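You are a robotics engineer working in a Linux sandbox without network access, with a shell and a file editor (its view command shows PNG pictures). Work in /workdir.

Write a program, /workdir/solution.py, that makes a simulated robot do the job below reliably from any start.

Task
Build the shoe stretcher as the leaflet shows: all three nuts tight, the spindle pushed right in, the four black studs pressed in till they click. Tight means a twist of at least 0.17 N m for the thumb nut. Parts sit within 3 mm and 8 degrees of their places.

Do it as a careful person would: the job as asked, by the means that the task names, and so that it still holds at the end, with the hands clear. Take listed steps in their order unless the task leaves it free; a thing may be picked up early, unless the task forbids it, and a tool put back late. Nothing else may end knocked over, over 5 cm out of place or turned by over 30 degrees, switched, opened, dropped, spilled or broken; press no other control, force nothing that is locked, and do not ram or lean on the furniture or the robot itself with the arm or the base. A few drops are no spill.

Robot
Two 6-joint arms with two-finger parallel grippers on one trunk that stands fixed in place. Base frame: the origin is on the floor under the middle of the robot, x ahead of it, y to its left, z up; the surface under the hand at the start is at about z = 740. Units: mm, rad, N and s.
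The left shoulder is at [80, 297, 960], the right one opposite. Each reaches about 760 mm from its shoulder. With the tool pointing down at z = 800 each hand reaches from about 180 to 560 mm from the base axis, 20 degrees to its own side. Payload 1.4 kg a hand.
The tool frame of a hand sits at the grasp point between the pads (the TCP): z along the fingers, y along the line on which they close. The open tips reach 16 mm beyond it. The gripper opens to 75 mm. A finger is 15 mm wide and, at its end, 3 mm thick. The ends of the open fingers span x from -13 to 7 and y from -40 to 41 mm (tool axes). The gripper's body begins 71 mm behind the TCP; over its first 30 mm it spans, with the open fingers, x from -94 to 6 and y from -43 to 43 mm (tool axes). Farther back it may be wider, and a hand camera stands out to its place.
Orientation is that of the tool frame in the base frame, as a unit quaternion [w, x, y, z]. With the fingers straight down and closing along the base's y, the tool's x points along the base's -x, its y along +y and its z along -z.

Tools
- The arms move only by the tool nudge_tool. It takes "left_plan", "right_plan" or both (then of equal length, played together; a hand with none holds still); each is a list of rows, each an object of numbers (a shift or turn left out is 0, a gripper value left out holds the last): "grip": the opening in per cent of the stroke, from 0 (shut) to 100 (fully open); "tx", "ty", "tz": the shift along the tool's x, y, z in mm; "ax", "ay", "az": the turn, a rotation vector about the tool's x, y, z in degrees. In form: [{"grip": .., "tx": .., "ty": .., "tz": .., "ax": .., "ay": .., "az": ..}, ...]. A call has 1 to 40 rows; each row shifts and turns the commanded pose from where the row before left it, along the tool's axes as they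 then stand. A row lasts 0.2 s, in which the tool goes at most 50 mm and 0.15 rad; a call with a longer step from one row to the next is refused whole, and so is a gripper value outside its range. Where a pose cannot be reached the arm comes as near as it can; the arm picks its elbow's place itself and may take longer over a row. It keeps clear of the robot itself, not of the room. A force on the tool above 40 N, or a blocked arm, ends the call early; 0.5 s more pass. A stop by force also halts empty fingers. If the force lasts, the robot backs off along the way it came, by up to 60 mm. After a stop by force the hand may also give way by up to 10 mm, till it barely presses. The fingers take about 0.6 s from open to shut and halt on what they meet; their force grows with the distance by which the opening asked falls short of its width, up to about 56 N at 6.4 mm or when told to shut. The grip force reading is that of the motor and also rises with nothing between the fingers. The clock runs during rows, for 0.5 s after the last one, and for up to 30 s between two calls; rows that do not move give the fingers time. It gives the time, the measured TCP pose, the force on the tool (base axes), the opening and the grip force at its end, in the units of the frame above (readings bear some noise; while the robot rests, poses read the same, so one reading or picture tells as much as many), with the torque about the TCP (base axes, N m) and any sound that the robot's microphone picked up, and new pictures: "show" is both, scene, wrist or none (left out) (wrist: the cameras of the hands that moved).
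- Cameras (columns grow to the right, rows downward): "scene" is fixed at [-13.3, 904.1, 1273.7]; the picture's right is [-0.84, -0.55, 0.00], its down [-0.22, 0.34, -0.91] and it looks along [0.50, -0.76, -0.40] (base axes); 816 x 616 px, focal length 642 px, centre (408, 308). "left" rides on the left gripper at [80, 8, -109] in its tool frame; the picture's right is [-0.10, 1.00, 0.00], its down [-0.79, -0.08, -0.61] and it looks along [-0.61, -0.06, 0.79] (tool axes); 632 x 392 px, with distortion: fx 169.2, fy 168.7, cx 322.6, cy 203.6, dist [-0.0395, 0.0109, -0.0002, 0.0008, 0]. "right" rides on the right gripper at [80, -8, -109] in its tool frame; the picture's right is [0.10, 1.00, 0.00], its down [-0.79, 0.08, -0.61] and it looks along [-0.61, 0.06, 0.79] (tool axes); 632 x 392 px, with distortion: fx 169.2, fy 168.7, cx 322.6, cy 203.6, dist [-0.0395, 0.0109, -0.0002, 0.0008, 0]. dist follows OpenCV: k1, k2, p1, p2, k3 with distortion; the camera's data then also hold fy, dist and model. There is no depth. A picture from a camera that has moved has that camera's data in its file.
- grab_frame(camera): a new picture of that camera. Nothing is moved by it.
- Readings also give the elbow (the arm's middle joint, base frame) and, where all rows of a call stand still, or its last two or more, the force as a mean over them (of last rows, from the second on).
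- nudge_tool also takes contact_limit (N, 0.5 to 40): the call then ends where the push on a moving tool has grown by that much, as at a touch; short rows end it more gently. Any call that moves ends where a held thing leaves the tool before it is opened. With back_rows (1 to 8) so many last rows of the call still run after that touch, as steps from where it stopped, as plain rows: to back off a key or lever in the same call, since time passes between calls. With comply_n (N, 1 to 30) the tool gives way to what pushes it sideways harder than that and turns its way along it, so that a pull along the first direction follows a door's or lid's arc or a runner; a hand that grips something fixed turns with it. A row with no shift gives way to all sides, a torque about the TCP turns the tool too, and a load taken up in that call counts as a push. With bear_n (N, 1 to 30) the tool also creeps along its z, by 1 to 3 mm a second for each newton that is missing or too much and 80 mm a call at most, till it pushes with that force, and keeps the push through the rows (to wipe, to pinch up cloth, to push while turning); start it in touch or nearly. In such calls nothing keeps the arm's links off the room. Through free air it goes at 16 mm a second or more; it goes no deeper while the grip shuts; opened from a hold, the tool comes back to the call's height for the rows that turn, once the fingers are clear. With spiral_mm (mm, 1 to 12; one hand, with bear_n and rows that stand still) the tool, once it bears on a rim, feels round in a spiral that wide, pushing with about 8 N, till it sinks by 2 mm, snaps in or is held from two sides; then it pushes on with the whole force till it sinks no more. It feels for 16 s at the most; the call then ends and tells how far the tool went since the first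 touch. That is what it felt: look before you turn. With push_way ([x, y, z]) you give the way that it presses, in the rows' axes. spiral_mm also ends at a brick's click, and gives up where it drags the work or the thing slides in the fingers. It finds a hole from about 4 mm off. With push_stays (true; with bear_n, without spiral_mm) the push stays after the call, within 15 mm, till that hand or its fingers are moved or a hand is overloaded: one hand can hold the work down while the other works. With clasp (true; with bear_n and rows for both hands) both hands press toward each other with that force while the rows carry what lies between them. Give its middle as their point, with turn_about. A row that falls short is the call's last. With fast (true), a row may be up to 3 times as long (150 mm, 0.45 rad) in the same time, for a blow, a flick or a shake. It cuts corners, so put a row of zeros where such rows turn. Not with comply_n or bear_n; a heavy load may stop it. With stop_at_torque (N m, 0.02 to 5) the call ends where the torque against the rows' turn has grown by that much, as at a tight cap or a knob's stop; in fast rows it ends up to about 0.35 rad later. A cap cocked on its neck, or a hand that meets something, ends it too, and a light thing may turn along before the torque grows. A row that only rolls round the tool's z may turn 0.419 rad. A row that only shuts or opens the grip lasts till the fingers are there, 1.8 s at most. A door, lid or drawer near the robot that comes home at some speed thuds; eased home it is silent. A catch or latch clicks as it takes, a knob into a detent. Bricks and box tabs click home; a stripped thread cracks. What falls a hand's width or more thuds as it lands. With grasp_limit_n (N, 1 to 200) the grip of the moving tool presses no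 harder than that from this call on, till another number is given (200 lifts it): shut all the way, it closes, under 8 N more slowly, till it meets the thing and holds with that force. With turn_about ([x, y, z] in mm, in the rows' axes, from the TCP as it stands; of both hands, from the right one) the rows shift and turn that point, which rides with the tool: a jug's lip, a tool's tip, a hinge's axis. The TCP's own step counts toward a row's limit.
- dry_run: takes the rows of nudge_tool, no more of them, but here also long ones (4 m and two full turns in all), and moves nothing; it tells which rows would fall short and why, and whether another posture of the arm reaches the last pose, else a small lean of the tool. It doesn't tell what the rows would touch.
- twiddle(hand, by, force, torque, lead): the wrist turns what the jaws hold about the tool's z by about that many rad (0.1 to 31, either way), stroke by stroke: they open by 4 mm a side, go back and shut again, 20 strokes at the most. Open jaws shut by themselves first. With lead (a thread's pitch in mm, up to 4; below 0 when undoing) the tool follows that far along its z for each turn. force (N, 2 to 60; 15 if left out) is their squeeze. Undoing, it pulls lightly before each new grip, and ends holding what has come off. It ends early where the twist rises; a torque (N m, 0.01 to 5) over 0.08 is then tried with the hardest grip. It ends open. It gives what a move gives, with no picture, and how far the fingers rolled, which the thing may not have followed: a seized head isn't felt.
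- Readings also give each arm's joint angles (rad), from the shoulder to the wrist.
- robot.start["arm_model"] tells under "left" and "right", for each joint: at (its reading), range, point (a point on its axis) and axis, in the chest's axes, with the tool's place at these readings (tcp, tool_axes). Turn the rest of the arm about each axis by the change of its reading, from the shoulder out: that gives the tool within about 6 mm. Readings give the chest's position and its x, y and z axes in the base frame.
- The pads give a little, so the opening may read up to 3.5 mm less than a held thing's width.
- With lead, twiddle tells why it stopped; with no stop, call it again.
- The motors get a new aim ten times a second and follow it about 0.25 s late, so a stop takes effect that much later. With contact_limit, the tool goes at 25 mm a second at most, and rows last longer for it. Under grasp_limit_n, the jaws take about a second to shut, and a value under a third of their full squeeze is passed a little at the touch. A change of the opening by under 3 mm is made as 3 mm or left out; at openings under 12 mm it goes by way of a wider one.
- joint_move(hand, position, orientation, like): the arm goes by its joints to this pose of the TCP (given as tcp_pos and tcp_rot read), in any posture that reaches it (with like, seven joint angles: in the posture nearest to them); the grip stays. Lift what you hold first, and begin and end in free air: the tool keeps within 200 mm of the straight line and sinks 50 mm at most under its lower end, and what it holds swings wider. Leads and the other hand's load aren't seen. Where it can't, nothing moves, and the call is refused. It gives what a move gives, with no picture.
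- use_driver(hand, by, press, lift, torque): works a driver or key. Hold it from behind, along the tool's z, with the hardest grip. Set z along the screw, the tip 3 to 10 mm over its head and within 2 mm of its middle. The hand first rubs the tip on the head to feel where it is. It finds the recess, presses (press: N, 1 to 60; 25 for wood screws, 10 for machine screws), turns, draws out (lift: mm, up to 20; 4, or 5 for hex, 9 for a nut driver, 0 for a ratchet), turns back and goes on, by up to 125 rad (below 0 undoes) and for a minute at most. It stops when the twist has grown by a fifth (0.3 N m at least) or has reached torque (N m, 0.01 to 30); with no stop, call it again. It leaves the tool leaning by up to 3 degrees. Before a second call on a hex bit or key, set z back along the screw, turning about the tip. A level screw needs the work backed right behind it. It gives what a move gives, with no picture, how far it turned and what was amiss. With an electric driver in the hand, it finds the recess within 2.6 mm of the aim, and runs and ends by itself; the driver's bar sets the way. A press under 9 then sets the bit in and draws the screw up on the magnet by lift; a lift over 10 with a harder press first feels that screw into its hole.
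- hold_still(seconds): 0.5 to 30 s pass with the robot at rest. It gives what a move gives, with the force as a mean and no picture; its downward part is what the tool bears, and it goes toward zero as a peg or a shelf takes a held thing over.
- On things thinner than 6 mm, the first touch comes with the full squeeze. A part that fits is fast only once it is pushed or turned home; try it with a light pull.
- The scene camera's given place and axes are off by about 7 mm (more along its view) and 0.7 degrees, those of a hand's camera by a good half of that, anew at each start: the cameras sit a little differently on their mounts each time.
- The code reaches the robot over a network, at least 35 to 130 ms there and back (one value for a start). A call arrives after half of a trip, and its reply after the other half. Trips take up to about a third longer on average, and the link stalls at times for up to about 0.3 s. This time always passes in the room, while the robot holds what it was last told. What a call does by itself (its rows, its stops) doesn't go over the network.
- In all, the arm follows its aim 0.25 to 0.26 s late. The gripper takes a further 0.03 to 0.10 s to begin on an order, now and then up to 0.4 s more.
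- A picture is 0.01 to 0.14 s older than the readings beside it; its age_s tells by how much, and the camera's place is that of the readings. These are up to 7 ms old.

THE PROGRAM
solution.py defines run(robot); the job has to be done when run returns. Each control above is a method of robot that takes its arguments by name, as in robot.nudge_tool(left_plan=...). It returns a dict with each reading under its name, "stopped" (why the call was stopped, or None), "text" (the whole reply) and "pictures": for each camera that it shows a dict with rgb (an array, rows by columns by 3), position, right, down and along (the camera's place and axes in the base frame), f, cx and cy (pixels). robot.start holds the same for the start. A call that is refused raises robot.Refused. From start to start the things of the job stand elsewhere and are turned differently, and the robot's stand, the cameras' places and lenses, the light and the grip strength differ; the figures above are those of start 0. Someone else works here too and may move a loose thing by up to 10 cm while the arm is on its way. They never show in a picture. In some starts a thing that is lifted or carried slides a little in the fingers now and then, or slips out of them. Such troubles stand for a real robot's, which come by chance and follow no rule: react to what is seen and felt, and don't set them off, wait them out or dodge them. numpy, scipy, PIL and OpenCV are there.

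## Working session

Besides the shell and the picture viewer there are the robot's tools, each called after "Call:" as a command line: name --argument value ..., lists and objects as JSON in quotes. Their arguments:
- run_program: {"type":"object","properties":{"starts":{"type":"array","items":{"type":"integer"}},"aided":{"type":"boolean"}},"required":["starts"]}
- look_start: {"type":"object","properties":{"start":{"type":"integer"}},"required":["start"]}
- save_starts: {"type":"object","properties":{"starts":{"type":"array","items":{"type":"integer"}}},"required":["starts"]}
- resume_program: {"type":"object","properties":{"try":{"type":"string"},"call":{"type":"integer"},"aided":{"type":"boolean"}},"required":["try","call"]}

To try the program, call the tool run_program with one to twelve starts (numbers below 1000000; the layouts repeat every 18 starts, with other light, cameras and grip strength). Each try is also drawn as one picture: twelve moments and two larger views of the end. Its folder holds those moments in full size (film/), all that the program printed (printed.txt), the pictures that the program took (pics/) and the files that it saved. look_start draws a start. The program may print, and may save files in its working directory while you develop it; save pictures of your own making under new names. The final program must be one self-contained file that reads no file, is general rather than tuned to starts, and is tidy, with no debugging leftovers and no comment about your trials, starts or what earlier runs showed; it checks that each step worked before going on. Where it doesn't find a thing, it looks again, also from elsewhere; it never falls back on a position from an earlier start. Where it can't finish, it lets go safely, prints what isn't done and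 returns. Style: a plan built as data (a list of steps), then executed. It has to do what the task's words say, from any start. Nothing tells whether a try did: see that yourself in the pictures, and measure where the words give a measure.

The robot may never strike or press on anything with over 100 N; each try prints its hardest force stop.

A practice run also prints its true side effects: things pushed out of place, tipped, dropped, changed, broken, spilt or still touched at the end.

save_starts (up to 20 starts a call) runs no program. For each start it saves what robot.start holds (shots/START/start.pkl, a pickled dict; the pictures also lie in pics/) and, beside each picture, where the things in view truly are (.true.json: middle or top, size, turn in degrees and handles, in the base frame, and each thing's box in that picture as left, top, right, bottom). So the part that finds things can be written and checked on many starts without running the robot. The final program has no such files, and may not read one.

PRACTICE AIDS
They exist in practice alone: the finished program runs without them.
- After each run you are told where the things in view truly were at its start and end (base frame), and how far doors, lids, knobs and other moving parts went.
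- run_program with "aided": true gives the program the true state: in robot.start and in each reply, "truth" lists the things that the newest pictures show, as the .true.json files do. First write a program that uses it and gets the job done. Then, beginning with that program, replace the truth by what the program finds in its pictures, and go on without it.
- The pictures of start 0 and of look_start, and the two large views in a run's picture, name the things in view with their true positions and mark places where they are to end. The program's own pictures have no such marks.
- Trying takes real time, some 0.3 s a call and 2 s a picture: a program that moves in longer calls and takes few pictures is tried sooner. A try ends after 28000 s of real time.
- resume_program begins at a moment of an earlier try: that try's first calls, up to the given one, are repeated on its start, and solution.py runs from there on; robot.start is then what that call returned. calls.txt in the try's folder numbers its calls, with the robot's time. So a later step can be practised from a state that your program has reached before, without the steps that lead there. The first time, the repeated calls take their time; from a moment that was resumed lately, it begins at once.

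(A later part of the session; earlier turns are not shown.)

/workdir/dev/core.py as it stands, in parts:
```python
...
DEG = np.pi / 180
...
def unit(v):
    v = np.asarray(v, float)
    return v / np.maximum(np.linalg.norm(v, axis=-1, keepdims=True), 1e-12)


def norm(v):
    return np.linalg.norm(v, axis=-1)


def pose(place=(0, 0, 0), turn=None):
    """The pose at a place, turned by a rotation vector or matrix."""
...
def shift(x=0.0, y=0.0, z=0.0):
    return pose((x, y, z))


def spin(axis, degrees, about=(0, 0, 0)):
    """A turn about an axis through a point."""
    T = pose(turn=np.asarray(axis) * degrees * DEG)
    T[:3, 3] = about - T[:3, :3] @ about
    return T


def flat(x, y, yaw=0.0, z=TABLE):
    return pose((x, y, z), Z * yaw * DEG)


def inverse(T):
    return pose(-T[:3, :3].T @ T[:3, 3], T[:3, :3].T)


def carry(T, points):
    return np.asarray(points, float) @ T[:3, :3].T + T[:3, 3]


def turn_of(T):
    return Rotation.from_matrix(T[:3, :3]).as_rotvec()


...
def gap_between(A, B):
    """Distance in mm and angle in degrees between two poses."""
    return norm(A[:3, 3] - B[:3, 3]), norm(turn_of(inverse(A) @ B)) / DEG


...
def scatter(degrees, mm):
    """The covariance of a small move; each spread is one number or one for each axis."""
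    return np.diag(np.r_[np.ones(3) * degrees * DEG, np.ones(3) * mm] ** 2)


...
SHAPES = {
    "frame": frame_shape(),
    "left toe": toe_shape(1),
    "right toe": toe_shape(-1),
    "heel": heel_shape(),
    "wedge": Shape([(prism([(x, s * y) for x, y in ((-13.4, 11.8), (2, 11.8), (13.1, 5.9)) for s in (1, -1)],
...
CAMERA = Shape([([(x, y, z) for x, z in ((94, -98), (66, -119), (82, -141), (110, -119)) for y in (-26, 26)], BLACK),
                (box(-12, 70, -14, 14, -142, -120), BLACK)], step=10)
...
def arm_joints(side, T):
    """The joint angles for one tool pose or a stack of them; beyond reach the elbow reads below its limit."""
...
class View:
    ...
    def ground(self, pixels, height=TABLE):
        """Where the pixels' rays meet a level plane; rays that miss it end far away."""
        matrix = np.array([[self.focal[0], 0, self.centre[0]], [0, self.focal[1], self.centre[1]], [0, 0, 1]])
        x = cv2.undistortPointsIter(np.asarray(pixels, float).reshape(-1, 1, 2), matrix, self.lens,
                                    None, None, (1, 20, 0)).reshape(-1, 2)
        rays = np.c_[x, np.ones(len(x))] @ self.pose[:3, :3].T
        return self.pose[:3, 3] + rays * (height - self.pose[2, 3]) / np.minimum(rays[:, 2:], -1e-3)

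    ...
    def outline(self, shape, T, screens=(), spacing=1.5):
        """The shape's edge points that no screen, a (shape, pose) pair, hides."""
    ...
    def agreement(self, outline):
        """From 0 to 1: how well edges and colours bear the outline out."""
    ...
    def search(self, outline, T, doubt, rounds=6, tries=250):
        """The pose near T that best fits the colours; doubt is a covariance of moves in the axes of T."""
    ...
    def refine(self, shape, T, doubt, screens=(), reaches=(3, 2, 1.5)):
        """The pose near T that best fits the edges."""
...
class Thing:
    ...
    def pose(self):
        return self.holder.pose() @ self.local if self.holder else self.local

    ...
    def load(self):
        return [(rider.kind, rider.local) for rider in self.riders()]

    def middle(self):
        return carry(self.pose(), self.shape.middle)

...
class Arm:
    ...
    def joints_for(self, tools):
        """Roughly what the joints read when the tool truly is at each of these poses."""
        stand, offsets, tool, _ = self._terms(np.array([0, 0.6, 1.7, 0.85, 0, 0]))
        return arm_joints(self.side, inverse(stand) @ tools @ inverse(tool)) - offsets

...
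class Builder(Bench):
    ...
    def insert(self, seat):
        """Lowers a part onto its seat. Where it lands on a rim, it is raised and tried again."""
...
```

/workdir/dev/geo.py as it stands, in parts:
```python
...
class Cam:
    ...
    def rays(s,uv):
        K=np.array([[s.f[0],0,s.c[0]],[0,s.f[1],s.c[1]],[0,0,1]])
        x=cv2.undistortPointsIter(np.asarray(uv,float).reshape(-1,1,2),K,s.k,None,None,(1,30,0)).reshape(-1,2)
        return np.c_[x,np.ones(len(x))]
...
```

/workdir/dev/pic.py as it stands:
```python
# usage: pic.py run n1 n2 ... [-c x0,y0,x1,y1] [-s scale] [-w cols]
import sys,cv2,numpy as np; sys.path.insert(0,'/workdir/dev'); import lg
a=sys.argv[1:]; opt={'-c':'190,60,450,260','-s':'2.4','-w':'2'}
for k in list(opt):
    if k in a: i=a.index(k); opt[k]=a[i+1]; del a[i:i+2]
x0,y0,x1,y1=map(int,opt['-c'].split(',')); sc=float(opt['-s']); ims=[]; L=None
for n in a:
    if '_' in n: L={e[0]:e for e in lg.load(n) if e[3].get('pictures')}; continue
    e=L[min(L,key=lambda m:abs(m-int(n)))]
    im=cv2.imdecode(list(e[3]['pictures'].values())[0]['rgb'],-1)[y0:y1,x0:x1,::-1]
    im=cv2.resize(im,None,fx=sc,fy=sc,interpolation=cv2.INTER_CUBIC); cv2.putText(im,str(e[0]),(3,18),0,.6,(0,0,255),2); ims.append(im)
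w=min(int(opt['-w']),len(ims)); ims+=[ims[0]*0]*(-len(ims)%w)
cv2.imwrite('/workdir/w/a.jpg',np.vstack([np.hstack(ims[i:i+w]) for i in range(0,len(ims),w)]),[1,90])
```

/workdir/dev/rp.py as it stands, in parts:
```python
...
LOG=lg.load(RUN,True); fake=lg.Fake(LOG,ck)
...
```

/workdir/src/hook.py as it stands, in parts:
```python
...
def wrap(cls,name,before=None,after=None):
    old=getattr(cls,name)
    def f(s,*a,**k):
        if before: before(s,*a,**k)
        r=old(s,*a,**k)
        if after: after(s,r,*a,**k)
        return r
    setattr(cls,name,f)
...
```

```bash
cd /workdir; sed -n 150,276p src/p1_shapes.py
```

```text
    def lying(self, up):
        """Its pose on a level surface, with its middle over the origin and this direction of its own upward."""
        T = pose(turn=Rotation.align_vectors([Z], [unit(up)])[0].as_matrix())
        return shift(*-carry(T, self.middle)[:2], -carry(T, self.vertices)[:, 2].min()) @ T


def frame_shape():
    plate = rounded([(9.9, -30.9), (107.7, -23.9), (107.7, 23.9), (9.9, 30.9)], [6] * 4)
    pins = [(27, 24, 2.9, 50.6), (27, -24, 2.9, 50.6), (-90, 13.5, 2.9, 49.8), (-90, -13.5, 2.45, 14.9),
            (98, 16, 2.45, 8.9), (98, -16, 2.45, 8.9)]
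    solids = [(box(-107.9, -73.1, -23.9, 23.9, 0, 3.5), BLUE), (box(-74, 11, -8.95, 8.95, 0, 3.5), BLUE),
              (prism(plate, 0, 3.5), BLUE)]
    return Shape(solids + [(lathe([(r, 2.5), (r, h - 0.6), (r - 0.6, h)], x, y, 16), STEEL) for x, y, r, h in pins])


TOE_HOLE = (-53.0, 2.0, 30.8)
TOE_SOCKETS = ((-8.0, 3.1, 34.9), (32.0, -5.9, 30.3))


def toe_shape(side):
    stations = (-66, -40, -10, 20, 40, 52, 60, 66)
    width = PchipInterpolator(stations, (30.2, 36.4, 39.6, 40.8, 35.3, 29.2, 21.7, 10.1))
    height = PchipInterpolator(stations, (34.9, 37.0, 35.1, 31.1, 27.6, 23.1, 17.9, 8.6))
    points, inner = [], -20.9
    for x in (-66, -53, -40, -25, -10, 5, 20, 30, 40, 46, 52, 56, 60, 63, 66):
        w, h = width(x), height(x)
        points += [(x, inner, 0), (x, inner + 0.935 * w, 0)]
        points += [(x, inner + w * np.cos(a) ** 0.49, h * (0.07 + 0.93 * np.sin(a) ** 0.49))
                   for a in np.linspace(0, np.pi / 2, 9)]
    planes = np.unique(ConvexHull(points).equations.round(7), axis=0)
    solids = []
    for x0, x1, y0, top in ((-67, -37.3, -11.5, 30.8), (-41.4, -37.3, -17, 30.8), (-38.3, -22.8, -17, 50),
                            (-23.8, 6.5, -9.5, 50), (5.5, 70, inner, 50)):
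        cuts = [[-1, 0, 0, x0], [1, 0, 0, -x1], [0, -1, 0, y0], [0, 0, 1, -top]]
        piece = HalfspaceIntersection(np.vstack([planes, cuts]), np.array([(x0 + x1) / 2, y0 + 2, 5.0]))
        solids.append((piece.intersections * [1, side, 1], WOOD))
    solids += [(lathe([(5.5, z - 6), (5.5, z)], x, side * y), BRASS) for x, y, z in TOE_SOCKETS]
    marks = [((x, side * y, z), Z, r) for (x, y, z), r in zip((TOE_HOLE, *TOE_SOCKETS), (3.35, 2.8, 2.8))]
    return Shape(solids, marks, crease=55)


def heel_shape():
    def section(e):
        corners = [(-17.4 + e, -24.6 + e), (17.8 - e, -24.6 + e), (17.8 - e, 24.6 - e), (-17.4 + e, 24.6 - e)]
        return rounded(corners, [8.2 - e, 3 - e / 2, 3 - e / 2, 17.4 - e], 7)

    marks = [((2.1, 13.5, 33.2), Z, 3.3), ((-17.4, 0, 14.2), -X, 4.1), ((17.8, 0, 14.2), X, 4.1)]
    return Shape([(prism(section(0), 0, 31.7) + prism(section(1.5), 0, 33.2), WOOD)], marks, crease=50)


def finger_shape(side):
    def section(z, back, inner, outer):
        return [(7, 0, z), (7, side * outer, z), (back, side * inner, z), (back, side * max(outer * 0.7, inner + 0.5), z)]

    tip = section(14.5, -6.7, 0, 2.3) + [(x, side * y, 16) for x in (5.4, -4.7) for y in (0, 1.6)]
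    middle = section(-11.6, -26.3, 0, 7)
    root = section(-44.5, -63.9, 5.3, 20.7) + section(-58, -63.9, 7.5, 26)
    return Shape([(tip + middle, BLACK), (middle + root, BLACK)], crease=179)


SHAPES = {
    "frame": frame_shape(),
    "left toe": toe_shape(1),
    "right toe": toe_shape(-1),
    "heel": heel_shape(),
    "wedge": Shape([(prism([(x, s * y) for x, y in ((-13.4, 11.8), (2, 11.8), (13.1, 5.9)) for s in (1, -1)],
                           0, 39.2), BLACK)], [((-13.4, 0, 14), -X, 4.5)]),
    "bearing": Shape([(box(-10.8, 10.8, -9.8, 9.8, 0, 29.6), BRASS)],
                     [((10.8 * s, 0, 14.3), s * X, 4.5) for s in (1, -1)], twofold=True),
    "link": Shape([(box(-11.8, 11.8, -31.9, 31.9, 0, 3.6), STEEL)],
                  [((0, 24 * s, 3.6), Z, 3.55) for s in (1, -1)], twofold=True),
    "nut": Shape([(lathe([(10.3, 4.3), (11.3, 5.3), (11.3, 12.6), (10.3, 13.6)], sides=32), BRASS),
                  (lathe([(7.2, 0), (7.2, 5.3)]), BRASS)],
                 [((0, 0, 13.6), Z, 3.1), ((0, 0, 0), -Z, 3.1)], crease=50, axis=Z),
    "stud": Shape([(lathe([(7.8, 6), (7.8, 15), (6.3, 18.5), (4.1, 19.7)]), BLACK),
                   (lathe([(2.4, 0), (2.4, 7)], sides=12), BLACK)], crease=60, axis=Z),
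    "spindle": Shape([(lathe_x([(3.85, -58.4), (3.85, 117.7), (2.1, 120.2)], 16), STEEL),
                      (lathe_x([(7.9, -57.4), (8.7, -74)]), RED),
                      (lathe_x([(8.7, -74), (12.3, -95), (11.9, -113), (6.9, -119.7)]), RED)],
                     crease=70, axis=X),
    "board": Shape([(box(-119.9, 119.9, -64.8, 64.8, 0, 7.2), WOOD)], step=3),
    "rack": Shape([(box(-75, 75, -19.85, 19.85, 0, 13.3), WOOD)], step=3, twofold=True),
    "leaflet": Shape([([(x, y + back, z) for x in (-210, 210) for y, z in ((0, 0), (135, 265)) for back in (0, 60)],
                       WHITE)], step=8),
}
FINGERS = {side: finger_shape(side) for side in (1, -1)}
PALM = Shape([(box(-94, 12, -45, 45, -101, -70), BLACK), (box(-90, 12, -68, 68, -80, -58), BLACK),
              (lathe([(32, -100), (32, -260)], -44, 0, 8), BLACK)], step=10)
CAMERA = Shape([([(x, y, z) for x, z in ((94, -98), (66, -119), (82, -141), (110, -119)) for y in (-26, 26)], BLACK),
                (box(-12, 70, -14, 14, -142, -120), BLACK)], step=10)
SIX_WAYS = (Z, X, -X, Y, -Y, -Z)


@dataclass
class Look:
    """A thing's colour, and which of its directions may point up: in a steady rest, the usual one first, or aslant."""
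    colour: int
    rests: tuple = (Z,)
    slants: tuple = ()


def toe_look(side):
    rolls = [(-0.1 * np.sin(roll) ** 3, -side * np.cos(roll), -np.sin(roll)) for roll in np.arange(0, 91, 18) * DEG]
    return Look(WOOD, (Z, X), ((0.09, side, 0), *rolls))


LOOKS = {
    "board": Look(WOOD),
    "frame": Look(BLUE),
    "rack": Look(WOOD),
    "left toe": toe_look(1),
    "right toe": toe_look(-1),
    "heel": Look(WOOD, SIX_WAYS),
    "wedge": Look(BLACK, SIX_WAYS[:2] + SIX_WAYS[3:], (-X, (-0.47, 0.88, 0), (-0.47, -0.88, 0))),
    "bearing": Look(BRASS, (Z, X, Y)),
    "nut": Look(BRASS, (Z, -Z, X), ((0.79, 0, 0.61),)),
    "stud": Look(BLACK, (X,), ((0.75, 0, 0.66), (0.55, 0, -0.84), -Z)),
    "spindle": Look(RED, ((-0.04, 0, 1),)),
    "link": Look(STEEL),
}
COUNTS = {**dict.fromkeys(LOOKS, 1), "nut": 3, "stud": 4}
HOLDERS = {
    "frame": [],
    "board": [("link", flat(70.1, -16.8, 90, 18)), ("spindle", shift(-9, 44.4, 24))],
    "rack": [("stud", shift(x, 0, 8)) for x in (-54, -18, 18, 54)],
}
```

```bash
cd /workdir; export OMP_NUM_THREADS=1 OPENBLAS_NUM_THREADS=1; cd dev; (python plan1.py 0 1 2 3 4 5 > ../w/pa.txt 2>&1 &); python plan1.py 6 7 8 9 10 11; sleep 20; cat ../w/pa.txt
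```

```text
6 16s frame:r10 >(410,60,-82) right:r0 left :r10 wedge:l0 >(310,-50,120) wedge:r0 beari:l10 heel:l10 link:l0 nut:l0 s200 nut:r0 s200 nut:r20 s200 spind:l0 stud:r10 stud:r10 stud:r10 stud:r10
7 26s frame:r10 >(360,-10,-90) right:r0 left :r25~25 wedge:l0 >(370,220,60) wedge:l10 beari:l56~20 >(370,220,30) beari:l0 heel:r20 link:l10 nut:r0 s200 nut:r0 s200 nut:r0 s200 spind:l15 stud:r0 stud:r0 stud:r0 stud:r0
8 28s beari:l0 >(420,250,0) heel:l10 >(420,330,0) frame:l0 >(420,70,-90) right:r0 left :r52~43 >(529,-140,90) left :r10 wedge:l0 >(490,250,90) wedge:l0 beari:l0 heel:l0 link:l20o11 nut:r30 s200 nut:r0 s200 nut:r30 s200 spind:l45 stud:r0 stud:r0 stud:r0 stud:r0
9 16s beari:l0 >(490,60,60) wedge:r0 >(450,-220,0) frame:l40 >(380,40,-90) right:r0 left :r30 >(511,-300,-90) left :r0 wedge:r0 >(450,-220,90) wedge:r0 beari:l0 heel:l0 link:l10 nut:r0 s200 nut:r0 s200 nut:r10 s200 spind:l15 stud:r0 stud:r0 stud:r0 stud:r0
10 16s frame:l0 >(410,60,-90) right:r0 left :r20 wedge:l0 beari:l0 heel:l0 link:l0 nut:r0 s200 nut:r0 s200 nut:r0 >(310,0,0) nut:l0 s200 spind:l0 stud:r0 stud:r0 stud:r0 stud:r0
11 15s frame:r0 >(370,50,-90) right:r0 left :r30 >(489,-290,90) left :r0 wedge:l0 >(420,230,90) wedge:l0 beari:l0 heel:l40 >(420,250,0) heel:l0 link:l20o11 nut:r0 s200 nut:r0 s200 nut:r10 s200 spind:l30 stud:r0 stud:r0 stud:r0 stud:r0
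0 23s frame:l0 >(380,120,-90) right:r10 >(510,-230,120) right:r10 left :r50 >(440,-230,150) left :r10 !path0.00 wedge:l0 >(490,220,90) wedge:l0 beari:l52~15 >(490,220,0) beari:l0 heel:l0 link:l20o11 !path0.03 nut:r0 s200 nut:r10 s200 nut:r0 >(400,-90,120) nut:l0 s200 spind:l30 stud:l0 stud:r0 stud:r0 stud:r0
1 17s beari:l0 >(410,220,0) frame:r10 >(340,0,-90) right:r0 left :r0 wedge:l0 >(450,50,60) wedge:l0 beari:l0 heel:r0 link:l0 nut:r0 s200 nut:r0 s200 nut:r0 s200 spind:l15 stud:r10 stud:r10 stud:r10 stud:r10
2 16s beari:l10 >(530,220,90) frame:l0 >(300,0,-90) right:r0 left :r0 wedge:l0 beari:l0 heel:l10 link:l0 nut:r0 s200 nut:r0 s200 nut:r0 s200 spind:l0 stud:r20 stud:r20 stud:r10 stud:r10
3 19s frame:r0 >(330,-40,-82) right:r0 left :r0 wedge:r10 beari:l30 >(440,0,150) beari:r0 heel:r10 link:l0 nut:r0 s200 nut:r0 s200 nut:r0 s200 spind:l0 stud:r10 stud:r10 stud:r0 stud:r0
4 17s frame:l20 >(320,0,-90) right:r0 left :r20 >(480,-170,120) left :r0 wedge:l0 beari:l10 heel:l20 link:l0 nut:r0 s200 nut:r0 s200 nut:r0 s200 spind:l15 stud:r0 stud:r0 stud:r0 stud:r0
5 20s frame:r20 >(420,-20,-82) right:r0 left :r15~15 wedge:l40 >(310,-50,120) wedge:r0 beari:l40 >(310,-50,180) beari:r0 heel:l0 link:l10 nut:l0 s200 nut:r0 s200 nut:r0 s200 spind:l15 stud:r0 stud:r0 stud:r0 stud:r0
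```

```bash
cd /workdir; ls runs/023_start25/v | head -30; cat dev/rp.py; cd dev; python pic.py 023_start25 122 124 129 135 -c 200,40,450,240 -s 2.6 -w 2
```

```text
0031.jpg
0074.jpg
0122.jpg
0129.jpg
0131.jpg
0133.jpg
0135.jpg
0137.jpg
# offline replay of a run from a checkpoint with the current dev build: rp.py run ck [python snippet file]
import sys,os; sys.path.insert(0,'/workdir/dev'); import lg
RUN,ck=sys.argv[1],int(sys.argv[2]); os.makedirs('/workdir/w/rp',exist_ok=True); os.chdir('/workdir/w/rp')
if os.path.exists('trace.txt'): os.remove('trace.txt')
exec(open('/workdir/solution.py').read())
LOG=lg.load(RUN,True); fake=lg.Fake(LOG,ck)
def truth_at(n,kind): return [t for e in LOG if e[0]==n for t in e[3].get('truth',[]) if NAMES.get(t['name'])==kind]
if len(sys.argv)>3: exec(open(os.path.join('/workdir',sys.argv[3])).read())
try: run(fake,f'/workdir/runs/{RUN}/ck/{ck:04d}.pkl' if ck else None)
except SystemExit as e: print(e)
```

View /workdir/w/a.jpg

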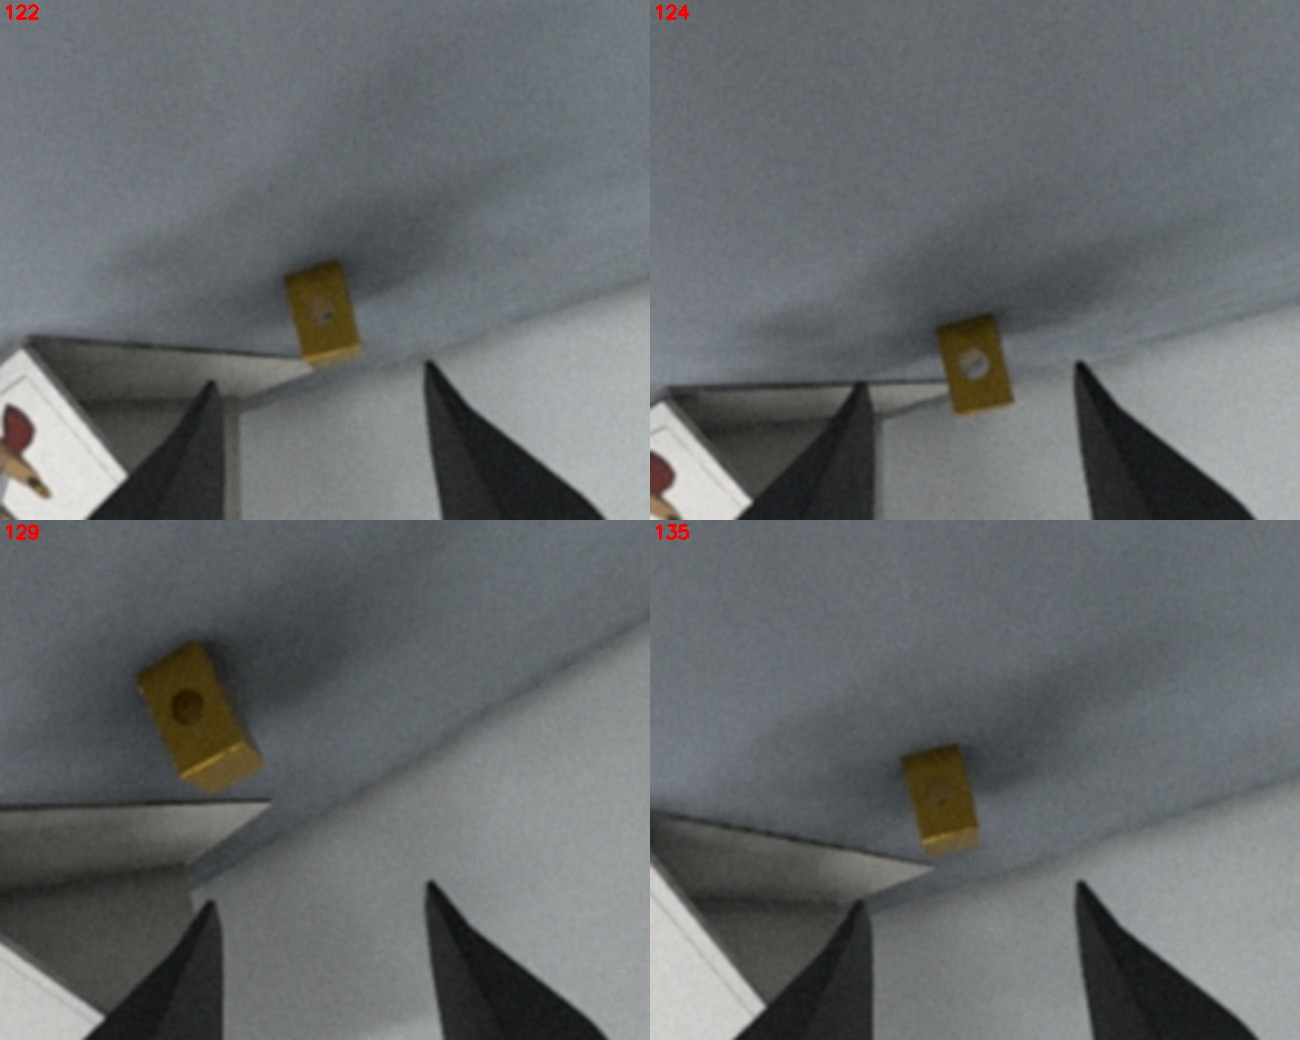

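```bash
cd /workdir; export OMP_NUM_THREADS=1 OPENBLAS_NUM_THREADS=1; cat > w/sn.py <<'E'
def _l(h,r,*w):
    v=h.view; T=h.pose()
    print(h.robot.n,'reading',h.reading[:3,3].round(1),'pose',T[:3,3].round(1),'gap',np.round(gap_between(T,h.reading),1),'cam',v.pose[:3,3].round(1),'camlow',carry(T,CAMERA.vertices)[:,2].min().round(1),[ (t.kind,t.middle().round(1),round(t.score,2)) for t in w], 'err',(h.world.errors[h.slot][:6]/DEG).round(1),(h.world.errors[h.slot][15:]/DEG).round(2))
    print('   rel',[carry(inverse(T),t.middle()).round(1) for t in w], 'q',arm_joints(h.side,h.aim).round(2))
wrap(Hand,'look',after=_l)
wrap(Bench,'grasp',before=lambda b,h,t,g:print('grasp',t.middle().round(1),h.pose()[:3,3].round(1),(t.pose()@g.tool)[:3,3].round(1),h.joints_for(shift(z=9)@t.pose()@g.tool).round(2),carry(t.pose()@g.tool,CAMERA.vertices)[:,2].min().round(1)))
E
timeout 200 python dev/rp.py 023_start25 119 w/sn.py 2>&1 | head -20; python - <<'E'
import sys; sys.path.insert(0,'/workdir/dev'); import lg, numpy as np
for e in lg.load('023_start25'):
    if e[0] in (123,): print(e[2], e[3]['text'])
    if e[0]==20: print([(t['name'],t['centre'],t['yaw']) for t in e[3]['truth'] if 'lea' in t['name']])
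E
```

```text
122 reading [753.7 197.3 815.6] pose [741.4 206.8 792.2] gap [28.1  6.6] cam [620.3 268.1 803. ] camlow 780.1 [('bearing', array([768.1, 204.9, 754.9]), 0.65)] err [ 0.6  1.  -0.2  3.5  1.1  3. ] [0.1 0.3 0.6]
   rel [array([13. ,  3.2, 44. ])] q [-0.1  1.3  0.6  0.2 -0.1 -0.4]
grasp [764.8 205.8 754.9] [741.3 206.4 790.8] [757.2 207.8 761.3] [-0.1  1.6  0.2  0.4 -0.1 -0.3] 745.9
124 reading [768.6 195.5 806.5] pose [755.7 204.9 770.6] gap [39.2  6.8] cam [633.1 263.9 773.3] camlow 750.4 [('bearing', array([774. , 202.8, 754.9]), 0.89)] err [ 0.6  0.8 -0.1  3.5  1.2  3. ] [0.1 0.3 0.6]
   rel [array([ 2.4,  2.7, 23.9])] q [-0.1  1.4  0.5  0.2 -0.1 -0.3]
#124 fit the bearing : the bearing has been moved
129 reading [770.7 197.2 817.9] pose [759.  206.7 790.9] gap [30.9  6.7] cam [640.  272.6 796.3] camlow 769.1 [('bearing', array([774. , 202.8, 754.9]), 0.0)] err [ 0.6  0.8 -0.1  3.5  1.2  3. ] [0.1 0.3 0.6]
   rel [array([18.6, -8.1, 33.5])] q [-0.1  1.4  0.6  0.1 -0.1 -0.5]
135 reading [751.5 201.  820.9] pose [739.3 210.  797. ] gap [28.3  6.5] cam [610.9 253.7 808.3] camlow 785.3 [('bearing', array([756.1, 207.4, 754.8]), 0.49)] err [ 0.6  0.7 -0.1  3.5  1.2  3. ] [0.1 0.3 0.6]
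   rel [array([21. , -4.7, 40.1])] q [-0.1  1.3  0.6  0.2 -0.  -0.3]
#137 fit the bearing : there is no way to bring the bearing
#139 fit the bearing : there is no way to bring the bearing
#141 fit the bearing : there is no way to bring the bearing
#143 fit the bearing : there is no way to bring the bearing
#145 fit the bearing : there is no way to bring the bearing
#147 fit the bearing : there is no way to bring the bearing
#149 fit the bearing : there is no way to bring the bearing
NOT DONE from fit the bearing
t 258.3 calls 153 cpu 16
rss 257 wall 15
[]
{'left_plan': [{'ax': -0.2653, 'ay': -0.0101, 'az': -0.1616, 'tx': 3.1285, 'ty': -0.4113, 'tz': 4.0569}, {'ax': -0.2653, 'ay': -0.0101, 'az': -0.1616, 'tx': 3.1304, 'ty': -0.4212, 'tz': 4.0544}, {'ax': -0.2653, 'ay': -0.0101, 'az': -0.1616, 'tx': 3.1323, 'ty': -0.4312, 'tz': 4.0519}, {'ax': -0.2653, 'ay': -0.0101, 'az': -0.1616, 'tx': 3.1342, 'ty': -0.4411, 'tz': 4.0493}, {'ax': -0.2653, 'ay': -0.0101, 'az': -0.1616, 'tx': 3.1362, 'ty': -0.451, 'tz': 4.0467}, {'ax': -0.2653, 'ay': -0.0101, 'az': -0.1616, 'tx': 3.1382, 'ty': -0.4609, 'tz': 4.044}]} t: 203.7
left_tcp_pos: [768.6, 195.5, 806.5]
left_tcp_rot: [0.491, 0.24, 0.837, -0.013]
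left_force: [-8.6, 1.2, -0.8]
left_ft_torque: [-0.06, -0.05, 0.01]
left_gripper_width: 69.1
left_gripper_force: 0.0
left_joint angles: [0.133, 1.445, 0.0, 0.466, 0.211, 1.421, -0.344]
left_elbow: [338.9, 262.8, 993.0]
right_tcp_pos: [232.7, -503.6, 952.3]
right_tcp_rot: [0.001, 0.355, 0.935, -0.009]
right_force: [0.4, 0.1, 0.0]
right_ft_torque: [0.01, 0.03, 0.01]
right_gripper_width: 31.7
right_gripper_force: 0.1
right_joint angles: [-0.84, 0.143, 0.0, 1.78, 1.208, 1.587, -0.113]
right_elbow: [98.0, -343.0, 1221.1]
left joints allow a turn about the tool's z of: [1.571, -0.524]
chest position: [0.1, 0.0, 960.1]
chest axes: [[1.0, 0.0, -0.0001], [0.0, 1.0, 0.0], [0.0001, 0.0, 1.0]]
stops so far: 1, the hardest at 40 N
stopped in row 6 (left hand): the force on the tool passed its limit at 40 N (the readings are from after the stop); the commanded pose is now the measured one
```

```bash
cd /workdir; python - <<'E'
import sys; sys.path.insert(0,'/workdir/dev'); import lg, numpy as np
from scipy.spatial.transform import Rotation as R
for run in ('023_start25','023_start30','023_start31'):
  last=None; out=[]
  for e in lg.load(run):
    r=e[3]
    if 'left_tcp_pos' in r: last=r
    if e[1]=='grab_frame':
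        c=e[2]['camera']; p=r['pictures'][c]; w,x,y,z=last[c+'_tcp_rot']; M=R.from_quat([x,y,z,w]).as_matrix()
        loc=M.T@(np.array(p['position'])-last[c+'_tcp_pos']); out.append((e[0],c,loc))
  for c in('left','right'):
    med=np.median([o[2] for o in out if o[1]==c],axis=0)
    print(run,c,med.round(1),[(o[0],(o[2]-med).round(1).tolist()) for o in out if o[1]==c and np.linalg.norm(o[2]-med)>1.0])
E
python - <<'E'
import cv2,numpy as np
ims=[cv2.imread(f'/workdir/runs/023_start25/v/{n:04d}.jpg')[100:480,420:900] for n in (122,129,135)]
cv2.imwrite('/workdir/w/a.jpg',np.hstack(ims))
E
```

```text
023_start25 left [  79.9    8.2 -109.1] [(100, [0.9, 0.5, -0.0]), (122, [1.9, -1.0, 0.8]), (124, [2.5, -0.8, 0.4]), (137, [1.5, -0.5, 0.3])]
023_start25 right [  79.7   -8.4 -109.5] [(12, [-0.2, 1.4, 0.4]), (14, [-0.0, 1.6, -0.1]), (16, [0.1, 1.0, -0.2]), (22, [-0.4, 1.2, -0.0]), (40, [-1.0, 0.3, -0.2])]
023_start30 left [  79.9    7.4 -109. ] []
023_start30 right [  79.7   -8.3 -109. ] [(16, [0.1, 1.3, -0.6]), (18, [0.0, 1.3, -0.5]), (22, [0.1, 1.2, -0.2]), (63, [-1.9, 1.0, 0.9]), (106, [-1.4, -0.7, 0.1])]
023_start31 left [  80.1    8.  -109.2] [(19, [0.4, -0.2, 1.1]), (138, [1.2, -0.0, 0.2]), (199, [1.2, -0.9, 1.0]), (230, [-0.7, -0.3, 1.0]), (505, [0.9, -0.9, -0.5])]
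023_start31 right [  79.7   -8.4 -109.4] [(10, [-0.3, 1.0, 0.2]), (12, [-0.0, 1.2, 0.1]), (14, [-0.1, 1.1, 0.2]), (62, [1.2, -0.1, -1.0]), (181, [-0.3, 1.5, 0.4]), (183, [1.3, 1.5, 0.1]), (187, [0.2, 1.1, 0.1]), (194, [-0.1, 0.7, 0.8]), (326, [-0.4, 1.1, -0.3]), (328, [0.0, 1.2, 0.0]), (335, [-0.9, -0.4, -0.6]), (337, [-0.2, 1.4, -0.2]), (345, [-0.3, 1.6, -0.2]), (414, [1.3, 1.0, -0.2]), (416, [0.2, 1.2, 0.1]), (420, [1.3, 0.9, 0.1]), (543, [-0.6, 1.3, -0.3]), (562, [-0.4, 0.9, -0.2]), (581, [0.4, 1.4, -0.1]), (583, [0.1, 1.2, -0.2]), (591, [1.1, 1.1, 0.1]), (593, [0.9, 1.4, -0.2]), (597, [1.1, 1.3, 0.0])]
```

View /workdir/w/a.jpg

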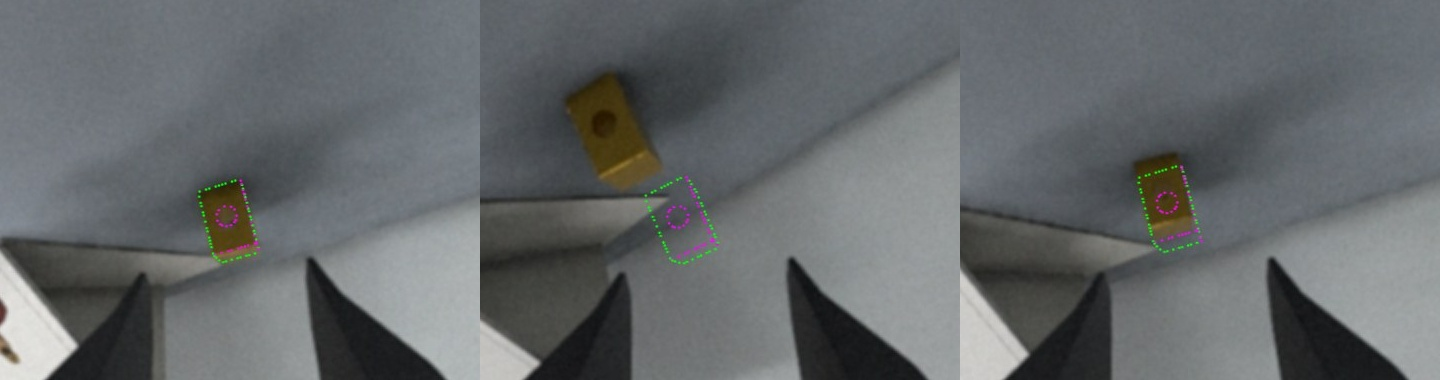

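```bash
cd /workdir; export OMP_NUM_THREADS=1 OPENBLAS_NUM_THREADS=1; sed -n 1,175p src/p3_see.py
```

```text
# ---------------------------------------------------------------- pictures

def sample(image, pixels):
    pixels = pixels.astype(np.float32)
    return cv2.remap(image, pixels[..., 0], pixels[..., 1], cv2.INTER_LINEAR, borderMode=cv2.BORDER_REPLICATE)


def step_up(value, width):
    return 0.5 + 0.5 * np.tanh(value / width)


@dataclass
class Outline:
    """Edge points of a shape in a picture."""
    points: np.ndarray
    pixels: np.ndarray
    normals: np.ndarray
    rim: np.ndarray
    colour: np.ndarray
    weight: np.ndarray


class View:
    """A picture with the pose of its camera."""

    def __init__(self, picture):
        self.focal = np.array([picture["f"], picture.get("fy", picture["f"])])
        self.centre = np.array([picture["cx"], picture["cy"]]) - 0.5
        self.lens = np.array(picture.get("dist", [0] * 5), float)
        self.image = cv2.GaussianBlur(np.asarray(picture["rgb"], np.float32) + 20, (0, 0), 0.5)
        self.size = np.array(self.image.shape[1::-1])
        axes = np.array([picture["right"], picture["down"], picture["along"]]).T
        self.pose = pose(picture["position"], Rotation.from_matrix(axes).as_matrix())
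        self.colours, self.blurred = None, {}

    def pixels(self, seen):
        """Where points given in the camera's axes fall."""
        x = seen[..., :2] / np.maximum(seen[..., 2:], 1e-3)
        r2 = np.minimum((x * x).sum(-1, keepdims=True), 8)
        k1, k2, p1, p2 = self.lens[:4]
        skew = 2 * x[..., :1] * x[..., 1:] * [p1, p2] + (r2 + 2 * x * x) * [p2, p1]
        return (x * (1 + k1 * r2 + k2 * r2 * r2) + skew) * self.focal + self.centre

    def project(self, points):
        return self.pixels(carry(inverse(self.pose), points))

    def inside(self, pixels, margin=3):
        return (pixels > margin).all(-1) & (pixels < self.size - 1 - margin).all(-1)

    def ground(self, pixels, height=TABLE):
        """Where the pixels' rays meet a level plane; rays that miss it end far away."""
        matrix = np.array([[self.focal[0], 0, self.centre[0]], [0, self.focal[1], self.centre[1]], [0, 0, 1]])
        x = cv2.undistortPointsIter(np.asarray(pixels, float).reshape(-1, 1, 2), matrix, self.lens,
                                    None, None, (1, 20, 0)).reshape(-1, 2)
        rays = np.c_[x, np.ones(len(x))] @ self.pose[:3, :3].T
        return self.pose[:3, 3] + rays * (height - self.pose[2, 3]) / np.minimum(rays[:, 2:], -1e-3)

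    def table_tone(self, known=None):
        """The colour of the bare table, as logarithms; a known tone picks the pixels that show it."""
        grid = np.mgrid[10:self.size[0]:12, 10:self.size[1] // 2:6].reshape(2, -1).T
        tones = np.log(self.image[grid[:, 1], grid[:, 0]])
        if known is None:
            ahead = tones[(np.abs(self.ground(grid)[:, :2] - (600, 0)) < (200, 330)).all(1)]
            ahead = ahead[ahead.mean(1) > np.median(ahead.mean(1)) - 0.25]
            known = ahead[np.argsort(ahead[:, 0] - ahead[:, 2])[len(ahead) // 4]]
        bare = (np.ptp(tones - known, axis=1) < 0.06) & (np.abs((tones - known).mean(1)) < 0.35)
        return np.median(tones[bare], 0) if bare.sum() > 100 else known

    def sort_colours(self, tone):
        """Rates every pixel for each material, by how it differs from the table's tone."""
        r, g, b = np.moveaxis(np.log(self.image) - self.table_tone(tone), 2, 0).astype(np.float32)
        warmth, flush, level = r - b, r - 2 * g + b, (r + g + b) / 3
        warm, blue = step_up(warmth - 0.24, 0.08), step_up(-warmth - 0.3, 0.14)
        red, brass = warm * step_up(flush - 0.2, 0.1), warm * step_up(-flush - 0.24, 0.08)
        bare = step_up(0.055 - np.hypot(warmth, flush), 0.015) * step_up(0.38 - np.abs(level), 0.05)
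        lit = cv2.blur(level * bare, (81, 81)) / (cv2.blur(bare, (81, 81)) + 0.02)
        black = step_up(lit - level - 0.22, 0.09) * step_up(0.3 - np.abs(warmth), 0.06)
        maps = {BLUE: blue, WOOD: warm - red - brass, BRASS: brass, BLACK: black, RED: red, STEEL: 1 - warm,
                WHITE: step_up(level - 0.2, 0.08) * step_up(0.08 - np.abs(warmth - 0.14), 0.02), BARE: bare}
        self.colours = np.stack([maps[c] for c in sorted(maps)], -1)

    def soft_colours(self, blur):
        if blur not in self.blurred:
            self.blurred[blur] = cv2.GaussianBlur(self.colours, (0, 0), blur)
        return self.blurred[blur]

    def outline(self, shape, T, screens=(), spacing=1.5):
        """The shape's edge points that no screen, a (shape, pose) pair, hides."""
        eye = self.pose[:3, 3]
        i, rim = shape.visible(carry(inverse(T), eye))
        M = inverse(self.pose) @ T
        seen = carry(M, shape.points[i])
        pixels = self.pixels(seen)
        along = (self.pixels(seen + 0.2 * shape.tangents[i] @ M[:3, :3].T) - pixels) / 0.2
        normals = unit(along[:, ::-1] * [1, -1])
        outward = shape.face_b[i] + shape.face_a[i] * (shape.colour[i] != HOLE)[:, None]
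        normals *= np.sign(((self.pixels(seen + 0.2 * outward @ M[:3, :3].T) - pixels) * normals).sum(1))[:, None]
        weight = shape.lengths[i] * norm(along) / spacing
        keep = (seen[:, 2] > 15) & self.inside(pixels) & (i * 0.618034 % 1 < weight)
        points, middle = carry(T, shape.points[i]), carry(T, shape.middle) - eye
        for screen, S in screens:
            other = carry(S, screen.middle) - eye
            cone = screen.radius / norm(other) + shape.radius / norm(middle)
            if keep.any() and (cone > 0.9 or norm(unit(other) - unit(middle)) < 1.3 * cone):
                back = inverse(S)
                keep[keep] = ~screen.hides(carry(back, eye), carry(back, points[keep]))
        return Outline(points[keep], pixels[keep], normals[keep], rim[keep], shape.colour[i[keep]],
                       np.clip(weight[keep], 1, 2))

    def share_shown(self, shape, T, screens):
        share = self.outline(shape, T, screens).rim.sum() / max(self.outline(shape, T).rim.sum(), 1)
        return share * self.inside(self.project(carry(T, shape.probes))).mean()

    def edges(self, outline, reach):
        """For each outline point, how far off the picture's nearest edge is and how strong it is."""
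        steps = np.arange(-reach - 1, reach + 1.01, 0.5)
        lines = outline.pixels[:, None] + steps[:, None] * outline.normals[:, None]
        aside = outline.normals[:, None, ::-1] * [0.7, -0.7]
        profile = sum(sample(self.image, lines + k * aside) for k in (-1, 0, 1))
        change = (profile[:, 2:] - profile[:, :-2]) / profile.mean(1, keepdims=True)
        level = change.mean(2, keepdims=True)
        slope = np.sqrt(level[..., 0] ** 2 + 1.5 * ((change - level) ** 2).sum(2))
        inner, steps = slope[:, 1:-1], steps[2:-2]
        peaks = (inner >= slope[:, 2:]) & (inner > slope[:, :-2])
        best = np.argmax(peaks * np.sqrt(inner) * np.exp(-0.5 * (steps / (0.8 * reach)) ** 2), axis=1)
        rows = np.arange(len(best))
        a, b, c = (slope[rows, best + k] for k in range(3))
        offset = steps[best] + 0.25 * (a - c) / np.minimum(a - 2 * b + c, -1e-6)
        return np.clip(offset, -reach, reach), b * peaks.any(1)

    def evidence(self, outline, reach, T):
        """Normal equations for the small move, in the axes of T, that lays the outline on the edges."""
        if len(outline.points) < 6:
            return np.zeros((6, 6)), np.zeros(6)
        offset, strength = self.edges(outline, reach)
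        seen = carry(inverse(self.pose), outline.points)
        axes = (inverse(self.pose) @ T)[:3, :3].T
        slide = ((self.pixels(seen + 0.01 * axes[:, None]) - outline.pixels) * outline.normals).sum(2).T / 0.01
        rows = np.c_[np.cross(carry(inverse(T), outline.points), slide), slide]
        weight = outline.weight * np.clip((strength - 0.03) / 0.12, 0, 1) / (1 + (offset / max(reach / 3, 0.5)) ** 2) ** 2
        weight *= np.where(outline.colour == STEEL, 1.2, 2.0) * min(1, 4 / np.sqrt(len(weight)))
        return rows.T @ (rows * weight[:, None]), rows.T @ (weight * offset)

    def agreement(self, outline):
        """From 0 to 1: how well edges and colours bear the outline out."""
        if outline.rim.sum() < 6:
            return 0.0
        offset, strength = self.edges(outline, 2)
        hit = np.clip((strength - 0.03) / 0.05, 0, 1) * np.exp(-0.5 * (offset / 0.55) ** 2)
        spots = np.rint(outline.pixels - 1.3 * outline.normals).astype(int)[outline.rim]
        filled = self.colours[spots[:, 1], spots[:, 0], outline.colour[outline.rim]].mean()
        return float(np.average(hit, weights=outline.weight * np.where(outline.rim, 1, 0.5)) * min(1, filled / 0.5))

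    def support(self, outline):
        """How much of the picture speaks for an outline."""
        return max(self.agreement(outline) - 0.15, 0) * outline.weight.sum()

    def search(self, outline, T, doubt, rounds=6, tries=250):
        """The pose near T that best fits the colours; doubt is a covariance of moves in the axes of T."""
        use = outline.rim & ((outline.colour != STEEL) | (outline.colour[outline.rim] == STEEL).all())
        if use.sum() < 6:
            return T
        points, normals, colour = carry(inverse(T), outline.points[use]), outline.normals[use], outline.colour[use]
        root, M = np.linalg.cholesky(doubt + 1e-10 * np.eye(6)), inverse(self.pose) @ T
        first = np.clip(np.sqrt(np.diag(doubt)[3:].max()) * self.focal[0] / norm(M[:3, 3]), 1, 6)
        mean, width, dice = np.zeros(6), np.ones(6), np.random.default_rng(0)
        for k in range(rounds):
            blur = max(1, round(first * 0.65 ** k))
            draws = mean + dice.normal(size=(tries, 6)) * width
            moves = draws @ root.T
            moved = points @ Rotation.from_rotvec(moves[:, :3]).as_matrix().transpose(0, 2, 1) + moves[:, None, 3:]
            pixels, colours = self.pixels(carry(M, moved)), self.soft_colours(blur)
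            spots = [np.clip(np.rint(pixels + s * blur * normals).astype(int), 0, self.size - 1) for s in (-1.2, 1.2)]
```

```bash
cd /workdir; export OMP_NUM_THREADS=1 OPENBLAS_NUM_THREADS=1; cat > w/sn.py <<'E'
def _l(h,r,*w):
    v=h.view; sh=SHAPES['bearing']; res=[]
    rng=np.random.default_rng(0)
    for k in range(60):
        G=flat(755+rng.normal()*10,207+rng.normal()*5,160+rng.normal()*6,740+rng.normal()*3)
        d=scatter((1,1,6),(8,8,4)); T=v.refine(sh,v.search(v.outline(sh,G),G,d),scatter((2,2,6),(8,8,4)),[])
        res.append((v.agreement(v.outline(sh,T)),T))
    res.sort(key=lambda a:-a[0])
    print(h.robot.n,'cam',v.pose[:3,3].round(1),'q',np.round(h.joints,3))
    for s,T in res[:3]: print('    %.2f'%s,T[:3,3].round(1),(turn_of(spin(Z,-160)@T)/DEG).round(1),'range',norm(T[:3,3]-v.pose[:3,3]).round(1))
wrap(Hand,'look',after=_l)
E
timeout 400 python dev/rp.py 023_start25 119 w/sn.py 2>&1 | head -18
```

```text
122 cam [620.3 268.1 803. ] q [ 0.1  1.4  0.   0.6  0.3  1.4 -0.4]
    0.85 [762.7 207.2 742.8] [-0.1  0.2  0.1] range 166.2
    0.82 [763.4 207.  742.3] [-0.1 -0.7  0.7] range 167.0
    0.82 [763.6 206.9 742.2] [-0.1 -0.7  0.8] range 167.3
124 cam [633.1 263.9 773.3] q [ 0.1  1.4  0.   0.5  0.2  1.4 -0.3]
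    0.93 [773.  203.3 740.2] [-0.8 -1.2 -0.7] range 156.0
    0.93 [773.1 203.4 740.3] [-0.9 -1.   0.1] range 156.1
    0.93 [773.3 203.3 740.2] [-0.8 -0.9  0.2] range 156.3
#124 fit the bearing : the bearing has been moved
129 cam [640.  272.6 796.3] q [ 0.2  1.4  0.   0.6  0.2  1.5 -0.5]
    0.34 [746.  203.8 717.4] [ 1.2 -0.9 -7.5] range 149.0
    0.34 [745.4 204.4 720. ] [ 1.4 -0.1 -7.3] range 146.9
    0.30 [744.9 204.8 721.9] [ 1.3 -0.6 -7.8] range 145.4
135 cam [610.9 253.7 808.3] q [ 0.2  1.3  0.   0.6  0.2  1.5 -0.3]
    0.86 [756.4 205.5 732.7] [ 0.2  0.5 -0.5] range 171.0
    0.86 [756.2 205.7 732.8] [-0.1  0.8 -0.1] range 170.7
    0.86 [756.4 205.6 732.7] [ 0.1  0.5 -0.3] range 170.9
#137 fit the bearing : there is no way to bring the bearing
```

```bash
cd /workdir; export OMP_NUM_THREADS=1 OPENBLAS_NUM_THREADS=1; cat > w/sn.py <<'E'
PX={122:[(320,181.5),(320,142.7),(211,170)],124:[(315,186),(321,163),(207,188)],129:[(303.8,147.7),(269,95.8),(200,151)],135:[(309.6,173.8),(307.7,128.5),(200,151)]}
def _l(h,r,*w):
    v=h.view; n=h.robot.n
    G=v.ground(np.array(PX[n])); rays=unit(G-v.pose[:3,3])
    print(n,'cam',v.pose[:3,3].round(1),'corner',G[0].round(0),'az/el %.1f %.1f'%(np.degrees(np.arctan2(rays[0,1],rays[0,0])),np.degrees(np.arcsin(rays[0,2]))),'foot',G[1].round(0))
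    e=[e for e in LOG if e[0]==n][0]; p=e[3]['pictures']['left']; print('    age',p.get('age_s'),[(t['name'],t['box']) for t in e[3]['truth']], e[3]['text'][:200])
wrap(Hand,'look',after=_l)
E
timeout 400 python dev/rp.py 023_start25 119 w/sn.py 2>&1 | head -10; python - <<'E'
import sys; sys.path.insert(0,'/workdir/dev'); import lg, numpy as np
for e in lg.load('023_start25'):
    if e[0] in (127,128): print(e[2], e[3]['text'][:420])
E
```

```text
122 cam [620.3 268.1 803. ] corner [927. 116. 740.] az/el -26.4 -10.4 foot [760. 208. 740.]
Traceback (most recent call last):
  File "/workdir/dev/rp.py", line 9, in <module>
    try: run(fake,f'/workdir/runs/{RUN}/ck/{ck:04d}.pkl' if ck else None)
         ~~~^^^^^^^^^^^^^^^^^^^^^^^^^^^^^^^^^^^^^^^^^^^^^^^^^^^^^^^^^^^^^
  File "<string>", line 2341, in run
  File "<string>", line 2353, in run_
  File "<string>", line 2336, in carry_out
  File "<string>", line 2027, in fit
  File "<string>", line 2390, in spiral_insert
{'hand': 'left', 'position': [768.6, 195.5, 826.5], 'like': [0.133, 1.398, 0.0, 0.485, 0.264, 1.424, -0.346], 'orientation': [0.49114269768352703, 0.24006975039520667, 0.8372432545032833, -0.013003778146407036]} t: 208.2
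left_tcp_pos: [761.0, 197.1, 812.0]
left_tcp_rot: [0.473, 0.241, 0.847, -0.017]
left_force: [-19.1, 2.8, 0.2]
left_ft_torque: [0.01, -0.03, -0.01]
left_gripper_width: 75.1
left_gripper_force: 0.1
left_joint angles: [0.131, 1.41, 0.0, 0.489, 0.265, 1.421, -0.342]
left_elbow: [338.0, 263.0, 1002.0]
right_tcp_pos: [232.7, -503.5, 952.3]
right_tcp_rot: [0.001, 0.355, 0.935, -0.009]
right_force: [0.1, 0.7, 0.5]
r
{'left_plan': [{'ax': 0.9396, 'ay': 2.2445, 'az': -0.4411, 'tx': 16.0182, 'ty': -4.949, 'tz': 0.8678, 'grip': 92.8}, {'ax': -2.9665, 'ay': -2.4867, 'az': 6.7409, 'tx': -15.8345, 'ty': 5.8361, 'tz': -0.1565}, {'ax': -1.5692, 'ay': -1.1433, 'az': 3.2961, 'tx': -7.2268, 'ty': 3.4376, 'tz': -0.1524}, {'ax': 0.0, 'ay': 0.0, 'az': 0.0, 'tx': 0.0, 'ty': 0.0, 'tz': 0.0}]} t: 209.6
left_tcp_pos: [770.7, 197.2, 817.9]
left_tcp_rot: [0.496, 0.296, 0.815, 0.046]
left_force: [8.8, -1.7, -2.0]
left_ft_torque: [-0.01, 0.09, 0.02]
left_gripper_width: 70.0
left_gripper_force: 0.1
left_joint angles: [0.152, 1.388, 0.0, 0.56, 0.152, 1.48, -0.492]
left_elbow: [335.8, 258.0, 1008.0]
right_tcp_pos: [232.7, -503.5, 952.3]
right_tcp_rot: [0.001, 0.355, 0.935, -0.009]
right_force: [0.4, -0.3, -1.1]
ri
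```

```bash
cd /workdir; export OMP_NUM_THREADS=1 OPENBLAS_NUM_THREADS=1; sed -i "s/, e\[3\]\['text'\]\[:200\])/)/; s/t\['box'\]/t.get('box')/; s/p=e\[3\]\['pictures'\]\['left'\]; print('    age',p.get('age_s'),/print('    ',/" w/sn.py; timeout 400 python dev/rp.py 023_start25 119 w/sn.py 2>&1 | head -12; ls runs/023_start25 runs/023_start25/pics | head -20
```

```text
122 cam [620.3 268.1 803. ] corner [927. 116. 740.] az/el -26.4 -10.4 foot [760. 208. 740.]
     [('stretcher frame', None), ('left toe block', None), ('right toe block', None), ('brass bearing', None), ('wedge', None), ('heel block', None), ('link plate', None), ('spindle', None), ('pressure stud', None), ('pressure stud', None), ('pressure stud', None), ('pressure stud', None), ('thumb nut', None), ('thumb nut', None), ('thumb nut', None), ('spindle board', None)]
124 cam [633.1 263.9 773.3] corner [917. 118. 740.] az/el -27.2 -6.0 foot [767. 206. 740.]
     [('stretcher frame', None), ('left toe block', None), ('right toe block', None), ('brass bearing', None), ('wedge', None), ('heel block', None), ('link plate', None), ('spindle', None), ('pressure stud', None), ('pressure stud', None), ('pressure stud', None), ('pressure stud', None), ('thumb nut', None), ('thumb nut', None), ('thumb nut', None), ('spindle board', None)]
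#124 fit the bearing : the bearing has been moved
129 cam [640.  272.6 796.3] corner [775. 200. 740.] az/el -28.2 -20.1 foot [704. 232. 740.]
     [('stretcher frame', None), ('left toe block', None), ('right toe block', None), ('brass bearing', None), ('wedge', None), ('heel block', None), ('link plate', None), ('spindle', None), ('pressure stud', None), ('pressure stud', None), ('pressure stud', None), ('pressure stud', None), ('thumb nut', None), ('thumb nut', None), ('thumb nut', None), ('plug block', None)]
135 cam [610.9 253.7 808.3] corner [867. 155. 740.] az/el -21.1 -14.0 foot [734. 214. 740.]
     [('stretcher frame', None), ('left toe block', None), ('right toe block', None), ('brass bearing', None), ('wedge', None), ('heel block', None), ('link plate', None), ('spindle', None), ('pressure stud', None), ('pressure stud', None), ('pressure stud', None), ('pressure stud', None), ('thumb nut', None), ('thumb nut', None), ('thumb nut', None), ('spindle board', None)]
#137 fit the bearing : there is no way to bring the bearing
#139 fit the bearing : there is no way to bring the bearing
#141 fit the bearing : there is no way to bring the bearing
runs/023_start25:
calls.txt
ck
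film
film.png
log.pk
pics
printed.txt
solution.py
trace.txt
v

runs/023_start25/pics:
000_left.json
000_left.png
000_right.json
000_right.png
000_scene.json
000_scene.png
004_left.json
```

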